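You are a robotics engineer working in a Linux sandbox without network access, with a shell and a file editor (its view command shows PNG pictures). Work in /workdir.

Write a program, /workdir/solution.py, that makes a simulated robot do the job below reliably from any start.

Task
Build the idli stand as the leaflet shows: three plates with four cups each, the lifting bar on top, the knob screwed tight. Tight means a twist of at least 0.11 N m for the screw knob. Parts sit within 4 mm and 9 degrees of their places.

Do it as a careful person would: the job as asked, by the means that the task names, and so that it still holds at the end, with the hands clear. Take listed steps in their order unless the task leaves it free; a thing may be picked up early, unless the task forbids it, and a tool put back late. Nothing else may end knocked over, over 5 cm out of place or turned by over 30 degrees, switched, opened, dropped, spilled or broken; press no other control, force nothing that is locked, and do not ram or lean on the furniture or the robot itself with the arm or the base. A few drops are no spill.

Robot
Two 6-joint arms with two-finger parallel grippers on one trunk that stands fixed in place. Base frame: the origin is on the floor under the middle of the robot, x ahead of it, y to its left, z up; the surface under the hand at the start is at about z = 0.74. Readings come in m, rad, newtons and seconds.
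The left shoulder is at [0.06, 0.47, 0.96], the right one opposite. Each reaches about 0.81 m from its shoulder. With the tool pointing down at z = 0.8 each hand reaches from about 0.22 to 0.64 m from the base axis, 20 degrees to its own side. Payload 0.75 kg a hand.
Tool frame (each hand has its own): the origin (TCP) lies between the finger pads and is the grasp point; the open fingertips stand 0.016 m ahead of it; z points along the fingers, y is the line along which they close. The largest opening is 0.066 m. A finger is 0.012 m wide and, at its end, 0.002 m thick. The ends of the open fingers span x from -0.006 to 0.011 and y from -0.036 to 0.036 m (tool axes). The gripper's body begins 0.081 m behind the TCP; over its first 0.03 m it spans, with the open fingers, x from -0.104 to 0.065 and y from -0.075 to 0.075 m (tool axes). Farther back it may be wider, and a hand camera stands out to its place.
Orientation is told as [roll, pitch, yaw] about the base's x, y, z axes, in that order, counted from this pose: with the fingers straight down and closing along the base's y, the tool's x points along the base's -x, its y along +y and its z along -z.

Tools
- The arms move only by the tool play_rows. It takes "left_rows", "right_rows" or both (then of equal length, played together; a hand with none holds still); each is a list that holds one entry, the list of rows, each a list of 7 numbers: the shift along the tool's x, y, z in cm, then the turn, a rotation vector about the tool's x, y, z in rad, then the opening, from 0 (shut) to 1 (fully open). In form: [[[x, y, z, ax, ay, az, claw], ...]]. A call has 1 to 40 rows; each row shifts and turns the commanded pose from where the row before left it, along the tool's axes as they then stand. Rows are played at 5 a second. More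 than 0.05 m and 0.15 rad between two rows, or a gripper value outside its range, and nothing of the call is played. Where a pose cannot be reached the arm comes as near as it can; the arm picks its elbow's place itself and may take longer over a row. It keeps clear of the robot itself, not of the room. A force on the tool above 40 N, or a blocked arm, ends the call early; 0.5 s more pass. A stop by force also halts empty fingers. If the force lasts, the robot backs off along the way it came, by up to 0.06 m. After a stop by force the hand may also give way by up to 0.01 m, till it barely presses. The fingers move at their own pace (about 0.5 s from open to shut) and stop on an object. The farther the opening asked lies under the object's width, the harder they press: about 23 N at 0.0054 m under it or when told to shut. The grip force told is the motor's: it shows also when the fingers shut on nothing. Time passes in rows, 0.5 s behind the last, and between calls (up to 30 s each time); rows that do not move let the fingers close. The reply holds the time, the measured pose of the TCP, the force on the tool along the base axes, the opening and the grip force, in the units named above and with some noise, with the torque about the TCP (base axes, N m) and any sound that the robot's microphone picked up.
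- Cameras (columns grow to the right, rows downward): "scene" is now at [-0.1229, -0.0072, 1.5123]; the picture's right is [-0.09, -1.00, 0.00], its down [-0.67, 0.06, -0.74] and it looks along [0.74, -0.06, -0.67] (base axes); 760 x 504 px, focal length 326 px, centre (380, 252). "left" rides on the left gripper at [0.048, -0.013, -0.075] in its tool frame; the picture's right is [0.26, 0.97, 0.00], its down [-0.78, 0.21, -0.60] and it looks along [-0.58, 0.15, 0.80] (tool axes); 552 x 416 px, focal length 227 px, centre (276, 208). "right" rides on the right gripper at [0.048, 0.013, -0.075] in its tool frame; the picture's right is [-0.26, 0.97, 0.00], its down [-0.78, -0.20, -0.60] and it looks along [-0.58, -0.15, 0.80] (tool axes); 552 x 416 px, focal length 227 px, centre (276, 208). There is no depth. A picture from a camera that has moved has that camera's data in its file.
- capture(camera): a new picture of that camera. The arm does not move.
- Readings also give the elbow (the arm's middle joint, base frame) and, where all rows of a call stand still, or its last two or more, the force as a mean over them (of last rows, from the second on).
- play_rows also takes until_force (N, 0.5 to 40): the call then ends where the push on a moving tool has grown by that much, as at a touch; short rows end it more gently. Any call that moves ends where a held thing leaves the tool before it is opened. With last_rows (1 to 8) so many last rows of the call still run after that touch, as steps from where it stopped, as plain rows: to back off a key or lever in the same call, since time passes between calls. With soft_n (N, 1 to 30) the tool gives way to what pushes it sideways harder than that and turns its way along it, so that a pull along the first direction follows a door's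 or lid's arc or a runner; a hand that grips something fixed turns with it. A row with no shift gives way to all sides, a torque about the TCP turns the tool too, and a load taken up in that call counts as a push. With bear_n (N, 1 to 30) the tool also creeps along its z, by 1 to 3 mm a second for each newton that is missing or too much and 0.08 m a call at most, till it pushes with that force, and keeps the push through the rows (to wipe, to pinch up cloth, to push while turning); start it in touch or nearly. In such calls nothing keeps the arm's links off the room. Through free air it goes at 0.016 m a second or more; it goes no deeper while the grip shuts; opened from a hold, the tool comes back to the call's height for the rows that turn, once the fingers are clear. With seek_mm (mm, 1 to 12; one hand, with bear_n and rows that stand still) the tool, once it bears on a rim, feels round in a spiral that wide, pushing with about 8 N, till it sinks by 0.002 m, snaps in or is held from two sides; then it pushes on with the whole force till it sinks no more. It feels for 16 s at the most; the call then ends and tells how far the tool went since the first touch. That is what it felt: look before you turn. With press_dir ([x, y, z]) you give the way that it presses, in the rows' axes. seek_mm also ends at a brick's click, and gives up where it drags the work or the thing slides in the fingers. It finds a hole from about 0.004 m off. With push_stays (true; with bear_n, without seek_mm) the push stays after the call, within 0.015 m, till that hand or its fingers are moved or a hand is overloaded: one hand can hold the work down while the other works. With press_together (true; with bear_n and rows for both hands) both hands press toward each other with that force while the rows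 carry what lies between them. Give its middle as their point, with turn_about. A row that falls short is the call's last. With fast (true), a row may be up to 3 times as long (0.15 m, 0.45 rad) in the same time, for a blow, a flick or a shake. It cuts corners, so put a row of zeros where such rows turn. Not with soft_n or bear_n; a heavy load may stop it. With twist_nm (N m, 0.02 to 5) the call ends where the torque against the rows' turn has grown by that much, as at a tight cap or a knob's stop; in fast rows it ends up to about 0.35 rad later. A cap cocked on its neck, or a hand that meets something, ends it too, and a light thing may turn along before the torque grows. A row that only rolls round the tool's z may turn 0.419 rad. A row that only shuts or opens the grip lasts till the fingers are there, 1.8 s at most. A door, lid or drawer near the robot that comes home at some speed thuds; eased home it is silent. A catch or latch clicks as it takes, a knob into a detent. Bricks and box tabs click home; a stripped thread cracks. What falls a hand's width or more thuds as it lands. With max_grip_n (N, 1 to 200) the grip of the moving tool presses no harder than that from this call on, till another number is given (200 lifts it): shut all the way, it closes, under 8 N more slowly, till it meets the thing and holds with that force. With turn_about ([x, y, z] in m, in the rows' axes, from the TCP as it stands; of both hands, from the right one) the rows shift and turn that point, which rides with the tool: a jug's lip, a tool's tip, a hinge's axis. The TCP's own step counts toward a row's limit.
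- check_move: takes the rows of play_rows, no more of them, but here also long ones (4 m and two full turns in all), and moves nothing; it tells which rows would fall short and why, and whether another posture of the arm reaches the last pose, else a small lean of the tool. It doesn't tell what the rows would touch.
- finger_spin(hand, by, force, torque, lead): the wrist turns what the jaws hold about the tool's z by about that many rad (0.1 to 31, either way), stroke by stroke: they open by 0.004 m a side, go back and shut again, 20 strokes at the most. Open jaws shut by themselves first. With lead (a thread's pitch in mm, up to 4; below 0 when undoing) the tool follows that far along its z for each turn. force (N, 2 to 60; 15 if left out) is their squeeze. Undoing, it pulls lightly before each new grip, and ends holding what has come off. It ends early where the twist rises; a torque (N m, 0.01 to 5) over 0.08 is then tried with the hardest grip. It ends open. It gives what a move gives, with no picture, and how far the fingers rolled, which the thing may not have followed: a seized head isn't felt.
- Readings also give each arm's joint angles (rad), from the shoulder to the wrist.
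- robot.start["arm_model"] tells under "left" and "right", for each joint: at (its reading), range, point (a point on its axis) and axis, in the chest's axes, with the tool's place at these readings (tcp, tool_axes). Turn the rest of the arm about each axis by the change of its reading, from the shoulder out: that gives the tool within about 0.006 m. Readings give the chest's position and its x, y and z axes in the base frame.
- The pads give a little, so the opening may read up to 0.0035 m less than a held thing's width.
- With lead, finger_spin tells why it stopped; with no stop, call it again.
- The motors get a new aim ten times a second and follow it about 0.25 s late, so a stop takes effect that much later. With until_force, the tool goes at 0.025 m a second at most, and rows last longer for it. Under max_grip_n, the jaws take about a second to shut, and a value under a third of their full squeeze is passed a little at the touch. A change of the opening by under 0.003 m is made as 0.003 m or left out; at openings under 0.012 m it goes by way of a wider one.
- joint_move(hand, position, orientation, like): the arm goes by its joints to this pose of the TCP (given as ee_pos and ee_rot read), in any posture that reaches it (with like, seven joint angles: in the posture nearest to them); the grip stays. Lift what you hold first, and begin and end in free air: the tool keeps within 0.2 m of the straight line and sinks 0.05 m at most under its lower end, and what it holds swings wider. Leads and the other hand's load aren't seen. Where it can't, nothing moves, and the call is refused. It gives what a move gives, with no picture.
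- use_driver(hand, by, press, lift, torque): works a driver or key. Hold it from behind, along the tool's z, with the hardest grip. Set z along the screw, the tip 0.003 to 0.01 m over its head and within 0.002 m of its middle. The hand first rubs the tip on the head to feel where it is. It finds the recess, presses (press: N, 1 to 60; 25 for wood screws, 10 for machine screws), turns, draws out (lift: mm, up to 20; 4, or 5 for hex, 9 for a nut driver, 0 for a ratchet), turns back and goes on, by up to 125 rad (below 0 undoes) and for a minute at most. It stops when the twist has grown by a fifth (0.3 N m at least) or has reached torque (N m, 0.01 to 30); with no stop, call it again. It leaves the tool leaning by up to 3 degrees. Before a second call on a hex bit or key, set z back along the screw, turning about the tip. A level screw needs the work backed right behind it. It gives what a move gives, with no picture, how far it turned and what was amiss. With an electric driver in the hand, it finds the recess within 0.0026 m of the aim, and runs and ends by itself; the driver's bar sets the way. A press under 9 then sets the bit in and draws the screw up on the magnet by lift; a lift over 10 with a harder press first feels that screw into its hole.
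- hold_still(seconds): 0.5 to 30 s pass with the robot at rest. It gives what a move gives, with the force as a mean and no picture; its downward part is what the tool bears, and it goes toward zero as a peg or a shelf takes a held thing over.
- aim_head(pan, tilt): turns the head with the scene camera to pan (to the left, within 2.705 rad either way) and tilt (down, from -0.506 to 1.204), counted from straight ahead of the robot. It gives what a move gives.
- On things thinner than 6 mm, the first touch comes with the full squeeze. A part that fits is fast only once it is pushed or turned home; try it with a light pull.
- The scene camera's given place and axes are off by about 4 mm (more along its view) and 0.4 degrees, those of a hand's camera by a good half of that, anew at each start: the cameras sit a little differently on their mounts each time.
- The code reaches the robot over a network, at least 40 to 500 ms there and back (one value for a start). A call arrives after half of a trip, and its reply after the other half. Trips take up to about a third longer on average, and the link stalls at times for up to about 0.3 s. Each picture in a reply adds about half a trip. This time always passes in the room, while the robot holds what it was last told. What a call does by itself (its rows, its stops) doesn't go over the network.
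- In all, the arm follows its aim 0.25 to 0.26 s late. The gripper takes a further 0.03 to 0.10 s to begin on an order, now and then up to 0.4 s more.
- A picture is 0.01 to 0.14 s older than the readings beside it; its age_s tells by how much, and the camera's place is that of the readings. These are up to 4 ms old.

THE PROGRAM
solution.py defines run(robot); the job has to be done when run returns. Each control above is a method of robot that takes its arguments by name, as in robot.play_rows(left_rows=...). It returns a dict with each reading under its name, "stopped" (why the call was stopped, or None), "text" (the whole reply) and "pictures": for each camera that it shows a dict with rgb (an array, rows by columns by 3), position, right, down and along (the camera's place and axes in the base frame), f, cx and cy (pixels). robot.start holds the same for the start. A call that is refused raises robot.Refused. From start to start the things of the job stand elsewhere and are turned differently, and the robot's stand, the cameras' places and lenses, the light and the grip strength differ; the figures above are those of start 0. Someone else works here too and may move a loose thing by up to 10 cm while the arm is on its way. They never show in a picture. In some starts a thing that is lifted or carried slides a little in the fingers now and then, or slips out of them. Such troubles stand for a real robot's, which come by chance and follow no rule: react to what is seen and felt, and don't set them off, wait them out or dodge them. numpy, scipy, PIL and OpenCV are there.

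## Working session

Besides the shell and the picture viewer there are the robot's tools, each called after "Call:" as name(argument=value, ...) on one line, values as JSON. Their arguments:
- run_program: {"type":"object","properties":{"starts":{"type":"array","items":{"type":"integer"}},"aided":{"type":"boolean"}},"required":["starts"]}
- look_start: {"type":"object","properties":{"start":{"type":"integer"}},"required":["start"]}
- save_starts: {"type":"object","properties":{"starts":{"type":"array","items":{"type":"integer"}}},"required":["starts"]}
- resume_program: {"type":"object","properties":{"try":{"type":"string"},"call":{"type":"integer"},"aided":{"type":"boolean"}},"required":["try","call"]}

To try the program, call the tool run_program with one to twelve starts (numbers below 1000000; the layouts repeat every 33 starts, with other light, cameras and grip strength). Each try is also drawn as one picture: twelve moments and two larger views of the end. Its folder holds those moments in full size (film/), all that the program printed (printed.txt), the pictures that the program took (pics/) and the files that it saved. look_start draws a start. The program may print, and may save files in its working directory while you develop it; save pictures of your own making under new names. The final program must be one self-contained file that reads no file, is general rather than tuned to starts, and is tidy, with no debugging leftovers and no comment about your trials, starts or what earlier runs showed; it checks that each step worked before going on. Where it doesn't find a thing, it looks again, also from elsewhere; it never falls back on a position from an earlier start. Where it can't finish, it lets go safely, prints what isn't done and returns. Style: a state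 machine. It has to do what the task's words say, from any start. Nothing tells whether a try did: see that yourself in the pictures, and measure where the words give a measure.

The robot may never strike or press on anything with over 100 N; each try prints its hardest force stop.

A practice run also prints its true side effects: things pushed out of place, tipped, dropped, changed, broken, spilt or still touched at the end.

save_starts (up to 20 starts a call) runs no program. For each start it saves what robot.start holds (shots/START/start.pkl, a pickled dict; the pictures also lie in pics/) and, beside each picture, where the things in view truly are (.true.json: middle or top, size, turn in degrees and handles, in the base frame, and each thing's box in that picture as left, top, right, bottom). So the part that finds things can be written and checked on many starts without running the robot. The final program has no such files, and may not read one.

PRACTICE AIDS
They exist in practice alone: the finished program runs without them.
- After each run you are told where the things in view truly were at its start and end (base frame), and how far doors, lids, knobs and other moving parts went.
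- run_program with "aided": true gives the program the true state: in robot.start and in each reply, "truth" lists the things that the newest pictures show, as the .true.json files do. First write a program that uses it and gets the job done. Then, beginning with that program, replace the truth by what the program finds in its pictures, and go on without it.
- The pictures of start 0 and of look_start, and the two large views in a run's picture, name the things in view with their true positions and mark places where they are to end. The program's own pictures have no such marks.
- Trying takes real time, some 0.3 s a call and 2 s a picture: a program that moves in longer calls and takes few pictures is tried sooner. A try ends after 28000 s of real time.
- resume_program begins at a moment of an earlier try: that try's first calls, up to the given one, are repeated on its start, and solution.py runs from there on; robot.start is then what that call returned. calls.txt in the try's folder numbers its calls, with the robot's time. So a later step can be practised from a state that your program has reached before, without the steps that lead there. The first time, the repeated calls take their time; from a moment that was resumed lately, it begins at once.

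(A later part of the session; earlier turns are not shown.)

```bash
cd /workdir; cat src/f_arm.py
```

```text
# ---------------------------------------------------------------- moving an arm

class Trouble(Exception):
    """A step has not worked out."""


@lru_cache(maxsize=64)
def hand_balls(sign, gap):
    """Balls (x, y, z, radius in tool axes) that stand for the fingers and, after them, the gripper's body."""
    cuts = [(16, -1.5, 7.5, 0, 2), (8, -4, 9, 0.7, 4.5), (-2, -7.5, 11.5, 1.6, 8), (-14, -11.5, 14.5, 2.7, 13),
            (-27, -16, 17.5, 4, 18), (-40, -20, 21, 5, 23), (-52, -25, 27, 6, 26), (-68, -27, 19, 7, 26)]
    tips = [[x, side * (y + gap / 2 / MM), z, 0] for z, *ends in cuts
            for x in np.linspace(*ends[:2], 2 + int(ends[1] - ends[0]) // 12) for y in ends[2:] for side in (1, -1)]
    body = ([[x, y, -95, 15] for x in (-9, 9) for y in np.linspace(-63, 63, 8)]
            + [[x, y, z, 18] for x in (-89, -70) for y in (-10, 10) for z in (-114, -124)]
            + [[-42, 0, -126, 16], [55, 13 * sign, -85, 14], [35, 10 * sign, -92, 9],
               [0, 0, -125, 30], [0, 0, -160, 32], [0, 0, -200, 38]])
    return MM * np.array(tips + body)


def eased(count):
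    """Shares of a way for count rows: it starts gently and ends more gently still."""
    t = np.arange(1, count + 1) / count
    speeds = np.minimum(np.minimum(t * count / 2, 1), ((1 - t) * count / 3.5 + 0.25) ** 2)
    return np.cumsum(speeds) / speeds.sum()


class Arm:
    """Brings a tool to true poses, making up for the joints' errors, sag and friction."""

    STIFFNESS = np.array([43, 265, 227, 10.4, 37, 10.4])
    SIGHT = unit(np.array([-0.24, 0, 0.97]))

    def __init__(self, robot, side, room):
        self.robot, self.side, self.room = robot, side, room
        self.chain = Chain(side)
        self.wrist = Wrist(room.estimate, self.chain, np.delete(robot.start[side + '_joint angles'], 2))
        self.mount = self.told_pose(robot.start).inverse() @ picture_pose(robot.start['pictures'][side])
        self.camera = Camera(room.estimate, self.mount, spread(1.6, 1.6, 1.6, 0.22, 0.22, 0.22), self.wrist)
        self.command, self.way, self.learnt = self.wrist.q, np.zeros(6), np.zeros((2, 6))
        self.held, self.width, self.opening = None, 0., 0.066
        self.aligned, self.in_step, self.aim = False, False, self.command
        self.home = Pose([0.27, -0.45 * self.chain.sign, 1.08], tool_axes(0, 0))
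        self.sense(robot.start)

    # ------------------------------------------------------------ readings

    def told_pose(self, reply):
        return Pose(reply[self.side + '_ee_pos'], Rotation.from_euler('xyz', reply[self.side + '_ee_rot']).as_matrix() @ DOWN)

    def follow(self, q, told):
        """Sets the joint readings to those near q that agree best with the told pose of the tool."""
        weighted = self.chain.jacobian(q).T * np.repeat([1e2, 10], 3)
        self.wrist.q = q + np.linalg.solve(weighted @ self.chain.jacobian(q) + 0.3 * np.eye(6),
                                           weighted @ (told - self.chain.pose(q)))

    def sense(self, reply):
        self.follow(np.delete(reply[self.side + '_joint angles'], 2), self.told_pose(reply))
        self.gap = self.camera.gap = reply[self.side + '_finger_gap']
        self.force, self.torque = np.array(reply[self.side + '_ft_force']), np.array(reply[self.side + '_wrist_torque'])
        return reply

    def pose(self):
        return self.wrist.pose()

    def picture(self):
        picture = self.robot.capture(camera=self.side)['pictures'][self.side]
        self.follow(self.wrist.q, picture_pose(picture) @ self.mount.inverse())
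        self.wrist.age()
        view = View(picture, self.camera)
        if not self.aligned:
            self.align(view)
        return view

    def align(self, view):
        """Gets a first idea of the joints' zero errors by laying all known parts onto a picture."""
        seen = [view.visible(part.shape, part.pose(), self.room.solids(part)) for part in self.room.parts if part.known]
        points, pixels, normals, weights = (np.concatenate([edges[k] for edges in seen]) for k in range(4))
        if len(points) > 60:
            some, span = slice(None, None, 1 + len(points) // 400), self.wrist.span
            slopes = -view.slopes(points[some], view.pose.p) @ self.wrist.slopes(view.pose.p)[:, span]
            doubt = self.room.estimate.covariance[span, span] + np.diag(np.r_[[0] * 10, 6e-3, 6e-3, 0, [0] * 6] ** 2)
            self.wrist.adjust(view.best_shifts(pixels[some], normals[some], weights[some], slopes, doubt, 4)[0])
            view.pose, self.aligned = self.camera.pose(), True

    # ------------------------------------------------------------ planning

    def posture(self, pose, spare=0.):
        """Joint readings for a true pose, well within the joints' ranges and off the straight arm, or None."""
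        q = self.wrist.reading(pose)
        low, high = np.array([-2.2, -1.6, 0.42, -2.7, 0.25, -2.9]), np.array([2.2, 1.18, 2.95, 2.7, 2.1, 2.9])
        return q if q is not None and (q > low + spare).all() and (q < high - spare).all() else None

    def viewpoint(self, point, R, distance):
        """The tool's pose with these axes from which the camera sees a point clear of the fingers."""
        return Pose(point - R @ (distance * self.SIGHT + self.mount.p), R)

    def trace(self, poses, start=None, straight=True):
        """Legs (arrays of joint readings) through the poses, or None where one is out of reach."""
        q, legs = self.wrist.q if start is None else start, []
        for pose in poses:
            here, end = self.wrist.pose(q), self.posture(pose)
            if end is None:
                return None
            twist = pose - here
            shares = np.linspace(0, 1, 3 + int(np.linalg.norm(twist[:3]) / 0.012 + np.abs(end - q).max() / 0.1))
            between = [self.wrist.reading(here.moved(s * twist)) if straight else q + s * (end - q) for s in shares[1:-1]]
            if any(step is None for step in between):
                return None
            leg = np.array([q, *between, end])
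            if np.abs(np.diff(leg, axis=0)).max() > 0.35 or leg[:, 4].min() < min(0.2, q[4]) or leg[:, 2].min() < min(0.36, q[2]):
                return None
            legs.append(leg)
            q = end
        return legs

    def room_at(self, q, solids, gap, load=()):
        """The least distance of arm, fingers and the load's balls from the solids, the room and the robot."""
        tool, joints, _ = self.chain.links(q + self.wrist.slack(q))
        balls = np.concatenate([hand_balls(self.chain.sign, round(gap, 3)), np.reshape(load, (-1, 4))])
        points = np.r_[(tool + self.wrist.errors[10:13]).outer(balls[:, :3]), np.linspace(joints[2], joints[3], 8)]
        radii = np.r_[balls[:, 3], [0.036] * 8]
        x, y, z = points.T
        ground = np.full(len(points), TABLE)
        for low, high in self.room.mats:
            ground[((points[:, :2] > low - 0.006) & (points[:, :2] < high + 0.006)).all(1)] = MAT
        platform = np.hypot(np.maximum(x - 0.195, 0), np.maximum(z - 0.848, 0))
        turret = np.maximum(np.hypot(x - 0.06, np.abs(y) - 0.47) - 0.08, z - 1.02)
        leaflet = np.maximum(self.room.back + 0.055 + 0.2 * (z - TABLE) - x, np.abs(y - self.room.gap_middle()) - 0.22)
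        distances = np.minimum.reduce([z - ground - 0.008 * (radii > 0), y + 0.6, platform, turret, leaflet]) - radii
        reach = np.linalg.norm(solids[:, None, :3] - points[::6], axis=2).min(1) - np.hypot(solids[:, 6], solids[:, 7])
        near = solids[reach < 0.1]
        return min(distances.min(), (clearance(points, near) - radii).min()) if len(near) else distances.min()

    def load_balls(self, shape, local):
        """Balls in tool axes along the rims of a part that is held at the local pose."""
        rims = [ring(r, z, 6 + int(r / 0.004), 0, x, y)[:, :3] for x, y, r, *ends in shape.solids for z in ends]
        points = local.outer(np.concatenate(rims))
        return np.c_[points, np.zeros(len(points))]

    def is_clear(self, legs, margin):
        """Tells whether a way keeps the margin, or near its ends at least the room that there is."""
        path, solids = np.concatenate(legs), self.room.solids(self.held)
        load = self.load_balls(self.held.shape, self.held.local) if self.held else ()
        places = np.array([self.chain.pose(q).p for q in path])
        needed = np.full(len(path), margin)
        for end in (0, -1):
            there = self.room_at(path[end], solids, self.gap, load) - 1.5 * MM
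            needed = np.minimum(needed, there + 0.12 * np.linalg.norm(places - places[end], axis=1))
        order = np.argsort(np.arange(len(path)) % 4, kind='stable')
        return all(self.room_at(path[k], solids, self.gap, load) > needed[k] for k in order)

    def detours(self, goal):
        """Lists of poses by way of which the goal may be reached, the likeliest first."""
        here, random = self.pose(), np.random.default_rng(0)
        yield []
        for height in (0, 0.83, 0.87, 0.92, 0.98, 1.03):
            level = max(height, here.p[2], goal.p[2])
            yield [pose + (level - pose.p[2]) * UP for pose in (here, goal) if level > pose.p[2] + 0.01]
        for attempt in range(400):
            vias = []
            for pose, share in ((here, 0.3), (goal, 0.7)):
                place = pose.p + random.choice([0, share]) * (goal.p + here.p - 2 * pose.p) / 2
                place = place + random.normal(0, 0.015 + attempt / 5000, 3)
                place[2] = max(here.p[2], goal.p[2]) + random.uniform(-0.02, 0.04 + attempt / 2000)
                vias.append(Pose(place, rz(random.normal(0, 0.1 + attempt / 300)) @ pose.R))
            middle = vias[0].moved((vias[1] - vias[0]) / 2)
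            middle = Pose(middle.p + random.normal(0, 0.05, 3) * [1, 1, 0], rz(random.uniform(-np.pi, np.pi)) @ goal.R)
            yield vias if attempt % 2 else [vias[0], middle, vias[1]]

    def route(self, goal):
        for vias in self.detours(goal):
            legs = self.trace([*vias, goal], straight=self.held is not None)
            if legs and self.is_clear(legs, 0.018):
                return legs
        return None

    # ------------------------------------------------------------ moving

    def lag(self, q):
        """Command minus reading for each joint: while it turns backward, and while it turns forward."""
        own = self.chain.torques(q, 0)
        shoulder, roll = own[1] - 6, -20 * own[3]
        table = [[-4, -36 - 3.8 * shoulder, -17, roll - 3, -4, -4], [3, -2 - 1.3 * shoulder, 1, roll + 3, 5, 4]]
        return 1e-3 * np.array(table) - (self.chain.torques(q, self.wrist.load) - own) / self.STIFFNESS + self.learnt

    def timed(self, leg, step):
        """The readings to aim at, row by row, for a leg that is to be run at step (m) a row."""
        places = np.array([self.chain.pose(q).p for q in leg])
        rows = np.maximum(np.linalg.norm(np.diff(places, axis=0), axis=1) / step,
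                          np.abs(np.diff(leg, axis=0)).max(1) / min(0.1, 6 * step))
        marks = np.r_[0, np.cumsum(rows + 1e-9)]
        return np.array([np.interp(eased(3 + int(marks[-1] + 0.5)) * marks[-1], marks, joint) for joint in leg.T]).T

    def rows(self, aims):
        """Rows for play_rows that bring the joints to these readings, and the command and way after each."""
        way, last, pose, rows, states = self.way, self.wrist.q, self.chain.pose(self.command), [], []
        for q in aims:
            way, last = np.clip(way + (q - last) / 0.0008, -1, 1), q
            backward, forward = self.lag(q)
            command = q + backward + (forward - backward) * (way + 1) / 2
            goal = self.chain.pose(command)
            twist = goal - pose
            count = 1 + int(max(np.linalg.norm(twist[:3]) / 0.048, np.linalg.norm(twist[3:]) / 0.145))
            for _ in range(count):
                step = both(pose.R.T) @ twist / count
                rows.append([*(100 * step[:3]).tolist(), *step[3:].tolist(), self.opening / 0.066])
                states.append((command, way))
                pose = pose.moved(twist / count)
        return rows, states

    def play(self, legs, step, free):
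        """Runs the legs.  In free air the arm's lag is learnt on the way."""
        rows, states = self.rows(np.concatenate([self.timed(leg, step) for leg in legs]))
        for first in range(0, len(rows), 40):
            reply = self.sense(self.robot.play_rows(**{self.side + '_rows': [rows[first:first + 40]]}))
            self.command, self.way = states[min(first + 40, len(rows)) - 1]
            if reply['stopped'] or any('out of reach' in key for key in reply):
                self.lose_step()
                raise Trouble(f"the {self.side} arm was stopped: {reply['stopped'] or 'out of reach'}")
        backward, forward = self.lag(self.wrist.q)
        self.aim, lag = legs[-1][-1], self.command - self.wrist.q
        if free:
            miss = np.clip(lag - np.where(self.way > 0, forward, backward), -0.01, 0.01) * (np.abs(self.way) > 0.99)
            self.learnt += (0.3 if step > 0.012 else 0.7) * miss * [self.way < 0, self.way > 0]
            backward, forward = self.lag(self.wrist.q)
        self.way = np.clip(2 * (lag - backward) / np.maximum(forward - backward, 0.002) - 1, -1, 1)

    def move(self, poses, step=0.012, free=True, pressing=False):
        """Goes straight through the poses; when pressing, from where it last aimed and not from where it is."""
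        legs = self.trace(poses, self.aim if pressing else None)
        if legs is None:
            raise Trouble(f'the {self.side} arm cannot reach')
        self.play(legs, step, free and not pressing)

    def reach(self, goal):
        """Goes through free air to a pose; tells whether there was a way."""
        if not self.in_step:
            self.jump(self.wrist.q + self.lag(self.wrist.q).mean(0))
        legs = self.route(goal)
        if legs:
            self.play(legs, 0.022 if self.held else 0.035, True)
        return bool(legs)

    def travel(self, *goals):
        """Goes to the first of the poses to which there is a way, and tells its number."""
        for number, goal in enumerate(goals):
            if self.reach(goal):
                return number
        raise Trouble(f'the {self.side} arm finds no free way')

    def settle(self, goal, within):
        """Corrects the tool's pose in free air till it is within a distance of the goal, which grows with each try."""
        for limit in within * np.array([1, 1.2, 1.4, 1.7, 2, 2.4]):
            miss = goal - self.pose()
            if np.linalg.norm(miss[:3] * [1, 1, 0.5]) < limit and np.linalg.norm(miss[3:]) < limit / 0.1:
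                return
            self.move([goal], 0.004)

    def withdraw(self):
        """Takes the tool a little way from whatever it may touch."""
        here, solids = self.pose(), self.room.solids(self.held)
        ways = [0.018 * UP - 0.05 * here.axis, 0.05 * UP, 0.03 * unit(self.chain.shoulder - here.p) + 0.02 * UP]
        ways = [legs for legs in (self.trace([here + way]) for way in ways[self.held is not None:]) if legs]
        if ways:
            self.play(max(ways, key=lambda legs: sum(min(self.room_at(q, solids, self.gap), 0.01) for q in legs[0][1:5])), 0.008, False)

    def sink(self):
        """Goes straight down till the tool or its load touches something."""
        row = [*(-0.6 * self.pose().R[2]).tolist(), 0, 0, 0, self.opening / 0.066]
        self.sense(self.robot.play_rows(**{self.side + '_rows': [[row] * 40]}, until_force=6))
        self.lose_step()

    def park(self):
        if np.linalg.norm(self.pose().p - self.home.p) > 0.05:
            self.travel(self.home)

    def roll(self, angle, step, **options):
        """Turns the tool about its own axis; tells whether the turn was stopped."""
        count = 1 + int(abs(angle) / step)
        rows = [[0.] * 5 + [angle / count, self.opening / 0.066]] * count
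        reply = self.sense(self.robot.play_rows(**{self.side + '_rows': [rows]}, **options))
        self.command = self.command + self.chain.sign * angle * np.eye(6)[5]
        self.way[5] = self.chain.sign * np.sign(angle)
        if reply['stopped']:
            self.lose_step()
        return reply['stopped']

    def lose_step(self):
        """Notes that the robot has set the command by itself, to about where the tool is."""
        self.command, self.way, self.in_step = self.wrist.q, np.zeros(6), False

    def jump(self, q):
        """Goes by the joints, in free air, to a known command."""
        pose = self.chain.pose(q)
        self.sense(self.robot.joint_move(hand=self.side, position=pose.p.tolist(), like=np.insert(q, 2, 0).tolist(),
                                         orientation=Rotation.from_matrix(pose.R @ DOWN).as_euler('xyz').tolist()))
        self.command, self.way, self.in_step = q, np.zeros(6), True

    # ------------------------------------------------------------ the fingers

    def grip(self, opening, **options):
        self.opening = opening
        self.sense(self.robot.play_rows(**{self.side + '_rows': [[[0.] * 6 + [opening / 0.066]] * 2]}, **options))

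    def play_in_fingers(self, amount):
        """Covariance of a held part's pose; the pads leave it free to slide along them and to swing."""
        axes = both(self.pose().R)
        return amount ** 2 * axes @ spread(1.5, 0.4, 1.5, 1, 3, 1) @ axes.T

    def take(self, part, pose):
        """Notes that the fingers have closed on a part, which is now near this pose."""
        self.held, self.wrist.load, self.width = part, part.shape.mass, self.gap
        part.reset(pose, self.play_in_fingers(1.2), self.wrist)

    def holds(self):
        return self.held is not None and self.gap > 0.6 * self.width

    def drop(self):
        """Notes that the held part is no longer held."""
        part, pose = self.held, self.held.pose()
        self.held, self.wrist.load = None, 0.
        part.reset(pose, spread(2, 2, 2, 4, 4, 4))
        part.last_place = part.middle()

    def tool_for(self, pose):
        """The tool's pose that brings the held part to this pose."""
        return pose @ self.held.local.inverse()
```

```bash
cd /workdir; cat src/g_plan.py
```

```text
# ---------------------------------------------------------------- choosing grips and places

class Grip:
    """How a kind of part is held.

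    Its axis, at a height, comes to a point between the pads (tool axes, all in mm).  The tool's headings, leans
    and rolls count from the part's own axes.  Odd holds (lean, roll, and how much lower on the part)
    serve only to bring a part to a better place.
    """

    def __init__(self, height, pad, width, wide, narrow, force, headings, leans, odd=()):
        self.width, self.wide, self.narrow, self.force = width * MM, wide * MM, narrow * MM, force
        self.point, self.pad, self.close = height * MM * UP, np.array(pad) * MM, self.width + 0.01
        self.holds = [(self.hold(heading, lean), 0.12 * rank) for heading in headings for rank, lean in enumerate(leans)]
        self.odd_holds = [(self.hold(0, lean, roll) + -lower * MM * UP, 1 + abs(roll) / 6) for lean, roll, lower in odd]

    def hold(self, heading, lean, roll=0):
        """The tool's pose in the part's axes."""
        R = turn([roll * DEG, 0, 0]) @ tool_axes(heading * DEG, lean * DEG)
        return Pose(self.point - R @ self.pad, R)


OVER = [(sign * lean, 0, 4.5 * (lean > 100)) for lean in (65, 80, 95, 110, 123, 129, 135, 142, 160) for sign in (1, -1)]
ROLLED = [(lean, sign * roll, 0) for roll in range(6, 40, 6) for sign in (1, -1) for lean in (20, 35, 0, -20)]
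GRIPS = {STAND: Grip(65, (3, 0, 2), 10, 56, 56, 30, (0,), (57, 62)),
         PLATE: Grip(38, (3, 0, 7), 22, 56, 46, 30, range(0, 90, 10), (55, 50)),
         CUP: Grip(26.5, (3, 0, 12.5), 49, 66, 59, 18, (0,), (40, 32, 48, 24, 55, 15, -30, -20, -40, 5, -8, -48), OVER),
         BAR: Grip(8.5, (3, 0, 12.5), 23.4, 50, 40, 20, (0, -8, 8), (35, 25, 45, 15, 52, 0, -20, -35), ROLLED),
         KNOB: Grip(17, (0, 0, 10), 32, 58, 48, 18, (0,), (30, 20, 40, 10, 50, 0, -15, -30, -45), OVER)}
SEAT_LIMITS = {PLATE: (3.5, 3.5, 4, 20), CUP: (3.5, 2.8, 7, 1), BAR: (3.5, 4, 12, 20), KNOB: (7, 11, 28, 1)}
TIP, SHOULDER = 202 * MM, 183 * MM
NO_WAY = -np.inf


def twins(shape, pose):
    """The poses in which a part looks the same as in this one."""
    return [Pose(pose.p, pose.R @ rz(angle)) for angle in np.arange(0, 6.2, shape.period or 15 * DEG)]


def backed(tool):
    """The pose from which the fingers come to a grip, and to which they leave it."""
    return tool + (0.018 * UP - 0.05 * tool.axis)


def strain(q):
    """How awkward a posture is: near the straight arm, near the straight wrist, or much twisted."""
    return 2.5 * max(0.8 - q[2], 0) + 3 * max(0.55 - q[4], 0) + 0.12 * (q[3] ** 2 + 0.5 * q[5] ** 2)


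def merit(arm, tool, gap, rise, solids, least):
    """How well the open fingers get to and from this pose, and how well they rise from it."""
    raised = [tool + height * UP for height in np.linspace(0.007, rise, 2 + int(rise / 0.05))]
    postures = []
    for pose in (tool, *raised, tool + (backed(tool).p - tool.p) / 2, backed(tool)):
        postures.append(arm.posture(pose, 0.04))
        if postures[-1] is None or np.abs(postures[-1] - postures[0]).max() > 1.3:
            return NO_WAY
    rooms = []
    for q in postures:
        rooms.append(arm.room_at(q, solids, gap))
        if rooms[-1] < least:
            return NO_WAY
    return min(*rooms[1:], 9 * MM) / (4 * MM) + min(rooms[0], 0) / MM - max(map(strain, postures))


class Seat:
    """A place on the stand, or in the plate of another seat, and the part that sits there."""

    def __init__(self, room, shape, step, place, under=None):
        self.room, self.shape, self.step, self.under, self.part = room, shape, step, under, None
        self.local = Pose(MM * np.array(place))
        self.rise = 0.045 if under else TIP + 0.012 - self.local.p[2]

    def carrier(self):
        return self.under.part if self.under else self.room.stand

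    def pose(self):
        return self.carrier().pose() @ self.local

    def goals(self):
        """The poses, in the carrier's axes, in which a part sits right."""
        return twins(STAND if self.shape is BAR else self.shape, self.local)

    def miss(self, part):
        """How far (m) aside, how far in height, and by what tilt a part is from sitting here."""
        pose = self.pose().inverse() @ part.pose()
        return np.linalg.norm(pose.p[:2]), pose.p[2], pose.tilt

    def suits(self, part):
        askew = abs(wrap(part.pose().yaw - self.pose().yaw, np.pi / 2)) if self.shape.period else 0
        return (np.abs([*self.miss(part), askew]) < SEAT_LIMITS[self.shape] * np.array([MM, MM, DEG, DEG])).all()

    def fill(self, part):
        """Notes that the part sits here.  One on the post is known to be in line with it."""
        self.part, part.joined, self.room.stand.joined = part, True, True
        if self.under:
            part.reset(self.pose(), SNUG, self.carrier())
        else:
            place = self.pose().p if self.shape is not KNOB else np.r_[self.pose().p[:2], part.pose().p[2]]
            part.reset(Pose(place, rz(part.pose().yaw)), spread(0.3, 0.3, 0.6, 0.3, 0.3, 1), self.room.stand)

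    def vacate(self):
        """Notes that the part does not sit here after all, and has to be looked for."""
        self.part.reset(self.part.pose(), LOOSE)
        self.part.known = self.part.joined = False
        self.part = None


def leaflet(room):
    """The seats in the leaflet's order."""
    seats = []
    for tier in range(3):
        plate = Seat(room, PLATE, 2 + 2 * tier, (0, 0, 26 + 50 * tier))
        seats += [plate] + [Seat(room, CUP, 3 + 2 * tier, hole - 14.5 * UP, plate) for hole in HOLES]
    return seats + [Seat(room, BAR, 8, (0, 0, 176)), Seat(room, KNOB, 9, (0, 0, 194))]


@dataclass(eq=False)
class Plan:
    """Which arm takes which part with which hold and opening, and where to: onto a seat or to one of the goals."""

    arm: Arm
    part: Part
    hold: Pose
    tool: Pose
    opening: float
    goals: list
    seat: Seat
    worth: float
    goal: Pose = None
    tries: int = 0

    @property
    def release(self):
        """The opening with which the part is let go."""
        return min(self.opening, GRIPS[self.part.shape].narrow)


def lift_of(shape):
    return 0.07 if shape is PLATE else 0.055


def rated(arm, part, tools, gap, rise, least=1 * MM):
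    """Worth, posture and number of those of the tool's poses that will do."""
    solids = arm.room.solids(part)
    worths = [merit(arm, tool, gap, rise, solids, least) for tool in tools]
    return [(worth, arm.posture(tools[k]), k) for k, worth in enumerate(worths) if worth > NO_WAY]


def swing(a, b):
    """The cost of going from one posture to another with a part in the hand."""
    return 0.25 * np.abs(a - b)[3:].sum()


def shunned(part, tool):
    """The cost of a grip that is like those which have failed on this part."""
    return sum(2 * np.exp(-(np.linalg.norm((tool - failed)[3:]) / 0.4) ** 2) for failed in part.failed_grips)


def best_plan(arm, part, holds, opening, goals, rise, seat=None, least=1 * MM):
    """The best plan that brings a part to one of the goals, with at least some room for the fingers, or None."""
    best, grip = None, GRIPS[part.shape]
    for hold, cost in sorted(holds, key=lambda item: item[1]):
        if best and best.worth > 3.6 - cost:
            break
        tools = [twin @ hold for twin in twins(part.shape, part.pose())]
        picks = rated(arm, part, tools, opening, lift_of(part.shape), least)
        places = rated(arm, part, [goal @ hold for goal in goals], min(opening, grip.narrow), rise) if picks else []
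        for (first, a, k), (second, b, _) in product(picks, places):
            worth = first + second - cost - swing(a, b) - shunned(part, tools[k])
            if not best or worth > best.worth:
                best = Plan(arm, part, hold, tools[k], opening, goals, seat, worth)
    return best


def slide_plan(arm, stand, spot):
    """The best plan that draws the stand straight to a spot, its post's flats between the pads, or None."""
    best, grip, solids = None, GRIPS[STAND], arm.room.solids(stand)
    for (hold, cost), askew in product(grip.holds, (0, 12, -12, 22, -22)):
        tools = [twin @ Pose(R=rz(askew * DEG)) @ hold for twin in twins(STAND, stand.pose())]
        ends = [twin @ Pose(R=rz(turned * DEG)) @ hold for twin in twins(STAND, spot) for turned in (0, 7, -7)]
        for (first, a, k), (second, b, end) in product(rated(arm, stand, tools, grip.wide, 0.008),
                                                       rated(arm, stand, ends, grip.narrow, 0.008)):
            worth = first + second - cost - swing(a, b) - abs(askew) / 12 - 0.4 * (end % 3 > 0)
            legs = (not best or worth > best.worth) and arm.trace([ends[end]], a)
            if legs and min(arm.room_at(q, solids, grip.width) for q in legs[0]) > 0.006:
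                best = Plan(arm, stand, hold, tools[k], grip.wide, [ends[end]], None, worth)
    return best


def can_screw(arm, place, spare):
    """Tells whether the arm's tool gets upright over the knob of a stand at this place, with some way to spare."""
    heading = bearing(place - arm.chain.shoulder)
    return arm.posture(Pose(place + spare * toward(heading) + 0.226 * UP, tool_axes(heading, 0))) is not None


def work_spots(room, arm):
    """Poses for the stand between the mats, best first, from which the arm reaches all over it."""
    def room_on(way):
        return np.minimum(clearance(way + 0.01 * UP, solids) - 0.075, [-room.inside_mat(p) - 0.07 for p in way])

    start, solids, shoulder, spots = room.stand.pose().p, room.solids(*room.built()), arm.chain.shoulder, []
    for x, y in product(np.arange(max(room.front - 0.01, 0.3), 0.5, 0.005), np.arange(-0.2, 0.1, 0.005)):
        spot = np.array([x, y, TABLE])
        reach, inset = np.linalg.norm((spot - shoulder)[:2]), x - room.front
        if 0.45 < reach < 0.56 and can_screw(arm, spot, 0.011):
            rooms = room_on(np.linspace(start, spot, 8))
            if rooms[-1] > 0.004 and rooms.min() > min(rooms[0] - 0.001, 0.002):
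                worth = (min(rooms[-1], 0.03) + min(rooms.min(), 0.01) + min(2 * inset - 0.032, 0.4 * inset, 0.024)
                         + 0.3 * min(x, 0.35) - 1.2 * max(reach - 0.535, 0.48 - reach, 0))
                spots.append((worth, Pose(spot, rz(bearing(spot - shoulder)))))
    return [pose for _, pose in sorted(spots, key=lambda item: -item[0])]


def free_spots(room, part, shoulder, reach):
    """Flat places clear of all other things, nearest to a distance from a shoulder first."""
    solids, radius = room.solids(part), part.shape.radius
    spots = [room.surface(np.array([x, y])) for x in np.arange(room.front + radius, 0.62, 0.03) for y in np.arange(-0.42, 0.42, 0.03)]
    spots = [spot for spot in spots if abs(room.inside_mat(spot)) > radius + 0.005
             and clearance(spot[None] + 0.02 * UP, solids)[0] > radius + 0.03
             and np.linalg.norm(spot - room.stand.pose().p) > radius + 0.13]
    return sorted(spots, key=lambda spot: abs(np.linalg.norm((spot - shoulder)[:2]) - reach) + 0.2 * np.linalg.norm(spot - part.pose().p))


def laid(part, spots, R=np.eye(3)):
    """Poses in which a part rests at one of the spots, with these axes turned any way about the upright."""
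    flips = (0,) if part.shape.period or R[2, 2] > 0.99 else (0, np.pi)
    return [part.shape.resting(spot, rz(k * np.pi / 6) @ R @ rz(flip)) for spot in spots for k in range(12) for flip in flips]


def aside_plan(arms, part, least):
    """A plan that lays a part down well within the first arm's reach, as nearly upright as can be done, or None.

    A round part that is upside down is let go on its side, from where it rolls onto its flank.
    """
    grip, spots = GRIPS[part.shape], free_spots(arms[0].room, part, arms[0].chain.shoulder, 0.42)[:12:4]
    tipped = [part.pose().R] if part.shape.period else [ry(tilt * DEG) for tilt in (part.shape.tilts[1], 80)]
    for R, arm, opening, spot in product([np.eye(3), *tipped], arms, (grip.wide, grip.close), spots):
        goals = laid(part, [spot], R)
        plan = best_plan(arm, part, grip.holds + grip.odd_holds, opening, goals, lift_of(part.shape), least=least)
        if plan:
            return plan
    return None
```

```bash
cd /workdir; sed -n 1,290p src/h_job.py
```

```text
# ---------------------------------------------------------------- the job

TABLE_AREA = {STAND: ((0.25, -0.2), (0.7, 0.15)), PLATE: ((0.22, -0.05), (0.78, 0.58)), BAR: ((0.22, -0.05), (0.72, 0.55)),
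              KNOB: ((0.22, -0.05), (0.72, 0.55)), CUP: ((0.2, -0.58), (0.82, 0.06))}
OVERVIEWS = {'left': ((-0.03, 0, 0, 5), (0.1, -0.08, -35, 20), (0.1, 0.12, 40, 20), (-0.06, 0.05, 60, 5), (-0.14, -0.08, 20, 0)),
             'right': ((0, 0, 0, 10), (-0.11, -0.1, -40, 0), (-0.1, 0.08, 30, 5), (0.17, 0.1, -10, 25), (0.14, -0.12, 35, 20))}
SIDEWAYS = ((30, 35), (-30, 35), (0, 45), (30, 50), (-30, 50), (0, 20))
MOST_STEPS, MOST_TROUBLES = 700, 25
STROKE, TIGHT = 2.6, 0.11


def from_side(swing):
    """Ways (turn and lean of the tool, degrees) to look at a thing from about this side."""
    return [(swing, 10 + abs(swing) / 5), (swing, 35), (swing + 30, 20), (swing - 30, 20),
            (swing / 2 + 25, 35), (swing / 2 - 25, 35), (swing / 2 + 25, 50), (swing / 2 - 25, 50)]


class Job:
    """The state machine.  Each state is a method that returns the next state, or None at the end."""

    def __init__(self, robot):
        self.robot, self.room = robot, Room()
        self.left, self.right = Arm(robot, 'left', self.room), Arm(robot, 'right', self.room)
        self.seats, self.stand = leaflet(self.room), self.room.stand
        self.arm, self.plan, self.head, self.lookouts = self.left, None, None, None
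        self.view, self.gone = None, set()
        self.steps = self.troubles = self.tours = self.slides = self.strokes = 0
        self.tight, self.drags = False, [0.035]

    def run(self):
        state = self.begin
        while state:
            self.steps += 1
            if self.steps > MOST_STEPS or self.troubles > MOST_TROUBLES:
                state = self.finish
            try:
                state = state()
            except (Trouble, self.robot.Refused) as trouble:
                print(f'{state.__name__}: {trouble}')
                self.troubles += 1
                state = None if state == self.finish else self.recover

    # ------------------------------------------------------------ looking

    def use(self, arm):
        """Makes room for this arm by parking the other."""
        if arm is not self.arm:
            self.arm.park()
        self.arm = arm
        return arm

    def scene(self):
        """Takes a picture with the head's camera."""
        picture = self.robot.capture(camera='scene')['pictures']['scene']
        self.head = self.head or Camera(self.room.estimate, picture_pose(picture), spread(5, 5, 7, 0.45, 0.45, 0.45))
        return View(picture, self.head)

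    def look(self):
        """Takes a picture with the working arm and checks all parts in it; tells which were seen."""
        self.view, seen, self.gone = self.arm.picture(), set(), set()
        handled = self.plan.part if self.plan else self.seats[-1].part
        distances = {part: np.linalg.norm(part.middle() - self.view.pose.p) for part in self.room.parts if part.known}
        for part in sorted(distances, key=lambda part: distances[part] / part.shape.radius):
            found = self.room.check(self.view, part, part is handled or not part.proven) if distances[part] < 0.4 else None
            if found:
                seen.add(part)
            elif found is False and part is not self.arm.held and distances[part] < 0.28:
                self.gone.add(part)
        built = set(self.room.built())
        if self.gone & built and not seen & built:
            self.stand.proven = False
        for part in sorted(self.gone - built, key=distances.get):
            part.known = False
            self.room.discover(self.view, part.shape, part.pose().p - 0.13, part.pose().p + 0.13, part.shape.tilts)
        return seen

    def look_at(self, arm, point, distance, ways=from_side(0)):
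        """Looks at a point from the first free one of the ways (turn and lean, degrees); None if none is free."""
        for swing, lean in ways:
            R = tool_axes(bearing(point - arm.chain.shoulder) + swing * DEG, lean * DEG)
            pose = arm.viewpoint(point, R, distance)
            q = arm.posture(pose, 0.04)
            if q is not None and arm.room_at(q, self.room.solids(), arm.gap) > 0.025 and self.use(arm).reach(pose):
                return self.look()
        return None

    def nearer_arm(self, point):
        return self.left if point[1] > self.stand.pose().p[1] else self.right

    def discover_around(self, point):
        """Looks in the last picture for any missing part near a point; a faint outline counts as a hint."""
        for shape in TABLE_AREA:
            self.room.discover(self.view, shape, np.maximum(point[:2] - 0.18, (0.2, -0.6)),
                               np.minimum(point[:2] + 0.18, (0.85, 0.6)), shape.tilts, FAINT)

    def overviews(self):
        for arm, mat in zip((self.left, self.right), self.room.mats):
            for dx, dy, swing, lean in OVERVIEWS[arm.side]:
                yield arm, np.r_[mat.mean(0) + [dx, dy], MAT], ((swing, lean), (swing / 2, lean + 12), (0, 0))

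    # ------------------------------------------------------------ states: finding things

    def begin(self):
        """Takes both hands out of the scene camera's way."""
        self.robot.play_rows(left_rows=[[[1, 0, -3, 0, 0, 0, 1]] * 3])
        for arm in (self.left, self.right):
            arm.jump(arm.chain.solve(arm.home))
        self.robot.aim_head(pan=0., tilt=0.85)
        return self.survey

    def survey(self):
        """Finds the mats and the parts, and calibrates both arms on them."""
        scene = self.scene()
        if not self.room.find_mats(scene):
            raise Trouble('the mats are not to be seen')
        for shape, (low, high) in TABLE_AREA.items():
            self.room.discover(scene, shape, low, high, (0,))
        for arm, point, ways in self.overviews():
            if self.look_at(arm, point, 0.27, ways) is not None:
                for shape, (low, high) in TABLE_AREA.items():
                    self.room.discover(self.view, shape, np.maximum(point[:2] - 0.22, low), np.minimum(point[:2] + 0.22, high), shape.tilts[:2])
        scene.pose = self.head.pose()
        self.room.find_mats(scene)
        return self.choose

    def examine(self):
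        """Looks at a doubtful part from several sides till it is proven.  One that is missed twice is not there."""
        part = self.doubtful()[0]
        point, misses = part.middle(), 0
        arms = (self.right, self.left) * 2 if self.room.over_stand(point) else (self.nearer_arm(point),) * 4
        for arm, swing in zip(arms, (0, 55, -55, 15)):
            seen = self.look_at(arm, point, 0.2, from_side(swing))
            if seen is not None and part not in seen:
                misses += 1
                if part.known and not self.room.over_stand(point):
                    part.known = False
                    self.room.discover(self.view, part.shape, point - 0.04, point + 0.04, part.shape.tilts, 1)
                    part.known = True
            if part.proven or not part.known or misses > 1 + part.joined:
                break
        if part.joined and part.credit > 0:
            part.proven = True
        elif part.joined:
            next(seat for seat in self.seats if seat.part is part).vacate()
        part.known = part.known and part.proven
        return self.choose

    def search(self):
        """Looks from one more place for the missing parts."""
        self.lookouts = self.lookouts or self.tour()
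        if not next(self.lookouts, False):
            self.lookouts, self.tours = None, self.tours + 1
        return self.choose

    def find_stand(self):
        """Looks for the stand, which may have been moved, first from afar and then from near by."""
        self.arm.park()
        self.room.find_stand(self.scene())
        for arm in (self.right, self.left):
            if self.look_at(arm, self.stand.middle() - 0.03 * UP, 0.28) is not None and self.room.find_stand(self.view):
                self.look()
                for part in self.room.built():
                    part.proven = True
                return self.choose
        self.stand.known = self.stand.joined
        raise Trouble('the stand is not to be seen')

    def tour(self):
        """Looks for the missing parts, one picture at a time: where they were last, from above, then all over."""
        for part in [part for part in self.room.parts if not part.known and part.last_place is not None]:
            point, seats = self.room.surface(part.last_place), [seat for seat in self.due() if seat.shape is part.shape]
            for arm, swing in product((self.right, self.left), (0, 45)) if self.room.over_stand(point, 0.12) else ():
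                if not part.known and self.look_at(arm, self.room.deck(), 0.22, ((swing, 30), (-swing, 35), (swing, 45))) is not None:
                    self.room.discover_on_stand(self.view, part.shape, [seat.pose() for seat in seats])
                    self.discover_around(point)
                yield True
            for swing in (0, 55, -55):
                if not part.known and self.look_at(self.nearer_arm(point), point, 0.25, from_side(swing)) is not None:
                    self.discover_around(point)
                yield True
        self.arm.park()
        scene = self.scene()
        for shape in TABLE_AREA:
            self.room.discover(scene, shape, (0.2, -0.58), (0.82, 0.58), shape.tilts)
        yield True
        side = -1 if self.room.missing(CUP) else 1
        for y, dx in product((0.25, 0.42, 0.08, -0.08, -0.25, -0.42), (0.03, 0.18, 0.33)):
            point = np.array([self.room.front + dx, side * y, MAT]) + 0.05 * toward(2.4 * self.tours) * (self.tours > 0)
            if self.look_at(self.nearer_arm(point), point, 0.27, from_side((0, 45, -45)[self.tours % 3])) is not None:
                self.discover_around(point)
            yield True

    # ------------------------------------------------------------ states: planning

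    def due(self):
        """The empty seats of the first step that is not done."""
        empty = [seat for seat in self.seats if not seat.part]
        return [seat for seat in empty if seat.step == empty[0].step]

    def doubtful(self):
        return [part for part in self.room.parts if part.known and not part.proven]

    def choose(self):
        """Decides on the next step."""
        if len(self.room.mats) < 2:
            return self.survey
        if self.stand.known and not self.stand.proven:
            return self.find_stand
        if self.doubtful():
            return self.examine
        for seat in self.due():
            for part in self.room.loose(seat.shape):
                if seat.suits(part):
                    seat.fill(part)
        due, parts = self.due(), self.room.parts
        lacking = not self.stand.known or bool(due) and not self.room.loose(due[0].shape)
        if not all(part.known for part in parts) and self.tours < 1 + 2 * lacking:
            return self.search
        self.lookouts, self.tours = None, 0 if all(part.known for part in parts) else self.tours
        if lacking:
            return self.finish
        if not due:
            return self.inspect if self.tight else self.tighten
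        self.plan = None
        if self.slides < 4 and not self.stand_is_handy():
            self.plan = self.plan_slide()
        self.plan = self.plan or self.plan_part(max(due, key=lambda seat: np.linalg.norm(seat.pose().p - self.right.chain.shoulder)))
        return self.fetch

    def stand_is_handy(self):
        """Tells whether the right hand can work all over the stand; one that is begun is moved only at need."""
        pose, begun = self.stand.pose(), self.stand.joined
        away = (pose.p - self.right.chain.shoulder)[:2]
        square = abs(wrap(pose.yaw - bearing(away), np.pi / 2)) < 14 * DEG
        return np.linalg.norm(away) > 0.44 and can_screw(self.right, pose.p, 0 if begun else 0.007) and (square or begun)

    def plan_slide(self):
        for spot in work_spots(self.room, self.right)[:50:5]:
            plans = [plan for plan in (slide_plan(arm, self.stand, spot) for arm in (self.right, self.left)) if plan]
            if plans:
                return max(plans, key=lambda plan: plan.worth)
        return None

    def plan_part(self, seat):
        """Plans to bring a part to the seat, or else to lay it, or what is in its way, in a better place."""
        arms, grip = (self.right, self.left) if seat.shape is CUP else (self.left, self.right), GRIPS[seat.shape]
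        parts = sorted(self.room.loose(seat.shape), key=lambda part: np.linalg.norm(part.pose().p - self.stand.pose().p))
        parts = [part for part in parts if self.room.over_stand(part.middle())] or parts
        goals, plans = [seat.carrier().pose() @ goal for goal in seat.goals()], []
        for opening in (grip.wide, grip.close):
            for part in parts:
                plans += filter(None, [best_plan(arms[0], part, grip.holds, opening, goals, seat.rise, seat)])
                if plans and max(plan.worth for plan in plans) > 2.5:
                    break
            if plans:
                return max(plans, key=lambda plan: plan.worth)
        in_the_way = [other for shape in (KNOB, BAR, CUP, PLATE) for other in self.room.loose(shape)
                      if other not in parts and clearance(parts[0].middle()[None], other.solids())[0] < 0.07]
        for least, part in product((1 * MM, -3.5 * MM), parts + in_the_way):
            plan = aside_plan(arms, part, least)
            if plan:
                return plan
        parts[0].proven = False
        raise Trouble(f'no way to bring a {seat.shape.name} to its place')

    # ------------------------------------------------------------ states: handling

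    def fetch(self):
        """Goes to the part, looks at it again and closes the fingers on it."""
        plan, grip = self.plan, GRIPS[self.plan.part.shape]
        arm, part = self.use(plan.arm), plan.part
        arm.opening, before, within = plan.opening, part.pose(), part.pose().inverse() @ plan.tool
        arm.travel(backed(plan.tool))
        if part not in self.look():
            part.proven = False
            raise Trouble(f'the {part.shape.name} is not where it was')
        if np.linalg.norm(part.pose().p - before.p) > 0.008 or part.pose().axis @ before.axis < np.cos(9 * DEG):
            raise Trouble(f'the {part.shape.name} has shifted')
        tool = part.pose() @ within
        arm.move([tool + (backed(tool).p - tool.p) * 0.4, tool], 0.008)
        arm.settle(tool, 2 * MM)
        arm.grip(0, max_grip_n=grip.force)
        if abs(arm.gap - grip.width) > 0.005:
            part.proven = False
            raise Trouble(f'the fingers have closed to {arm.gap / MM:.0f} mm on the {part.shape.name}')
        if part is self.stand:
            return self.slide
        pose = tool @ plan.hold.inverse()
        arm.take(part, pose + -arm.pose().inner(pose.outer(grip.point))[1] * arm.pose().R[:, 1])
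```

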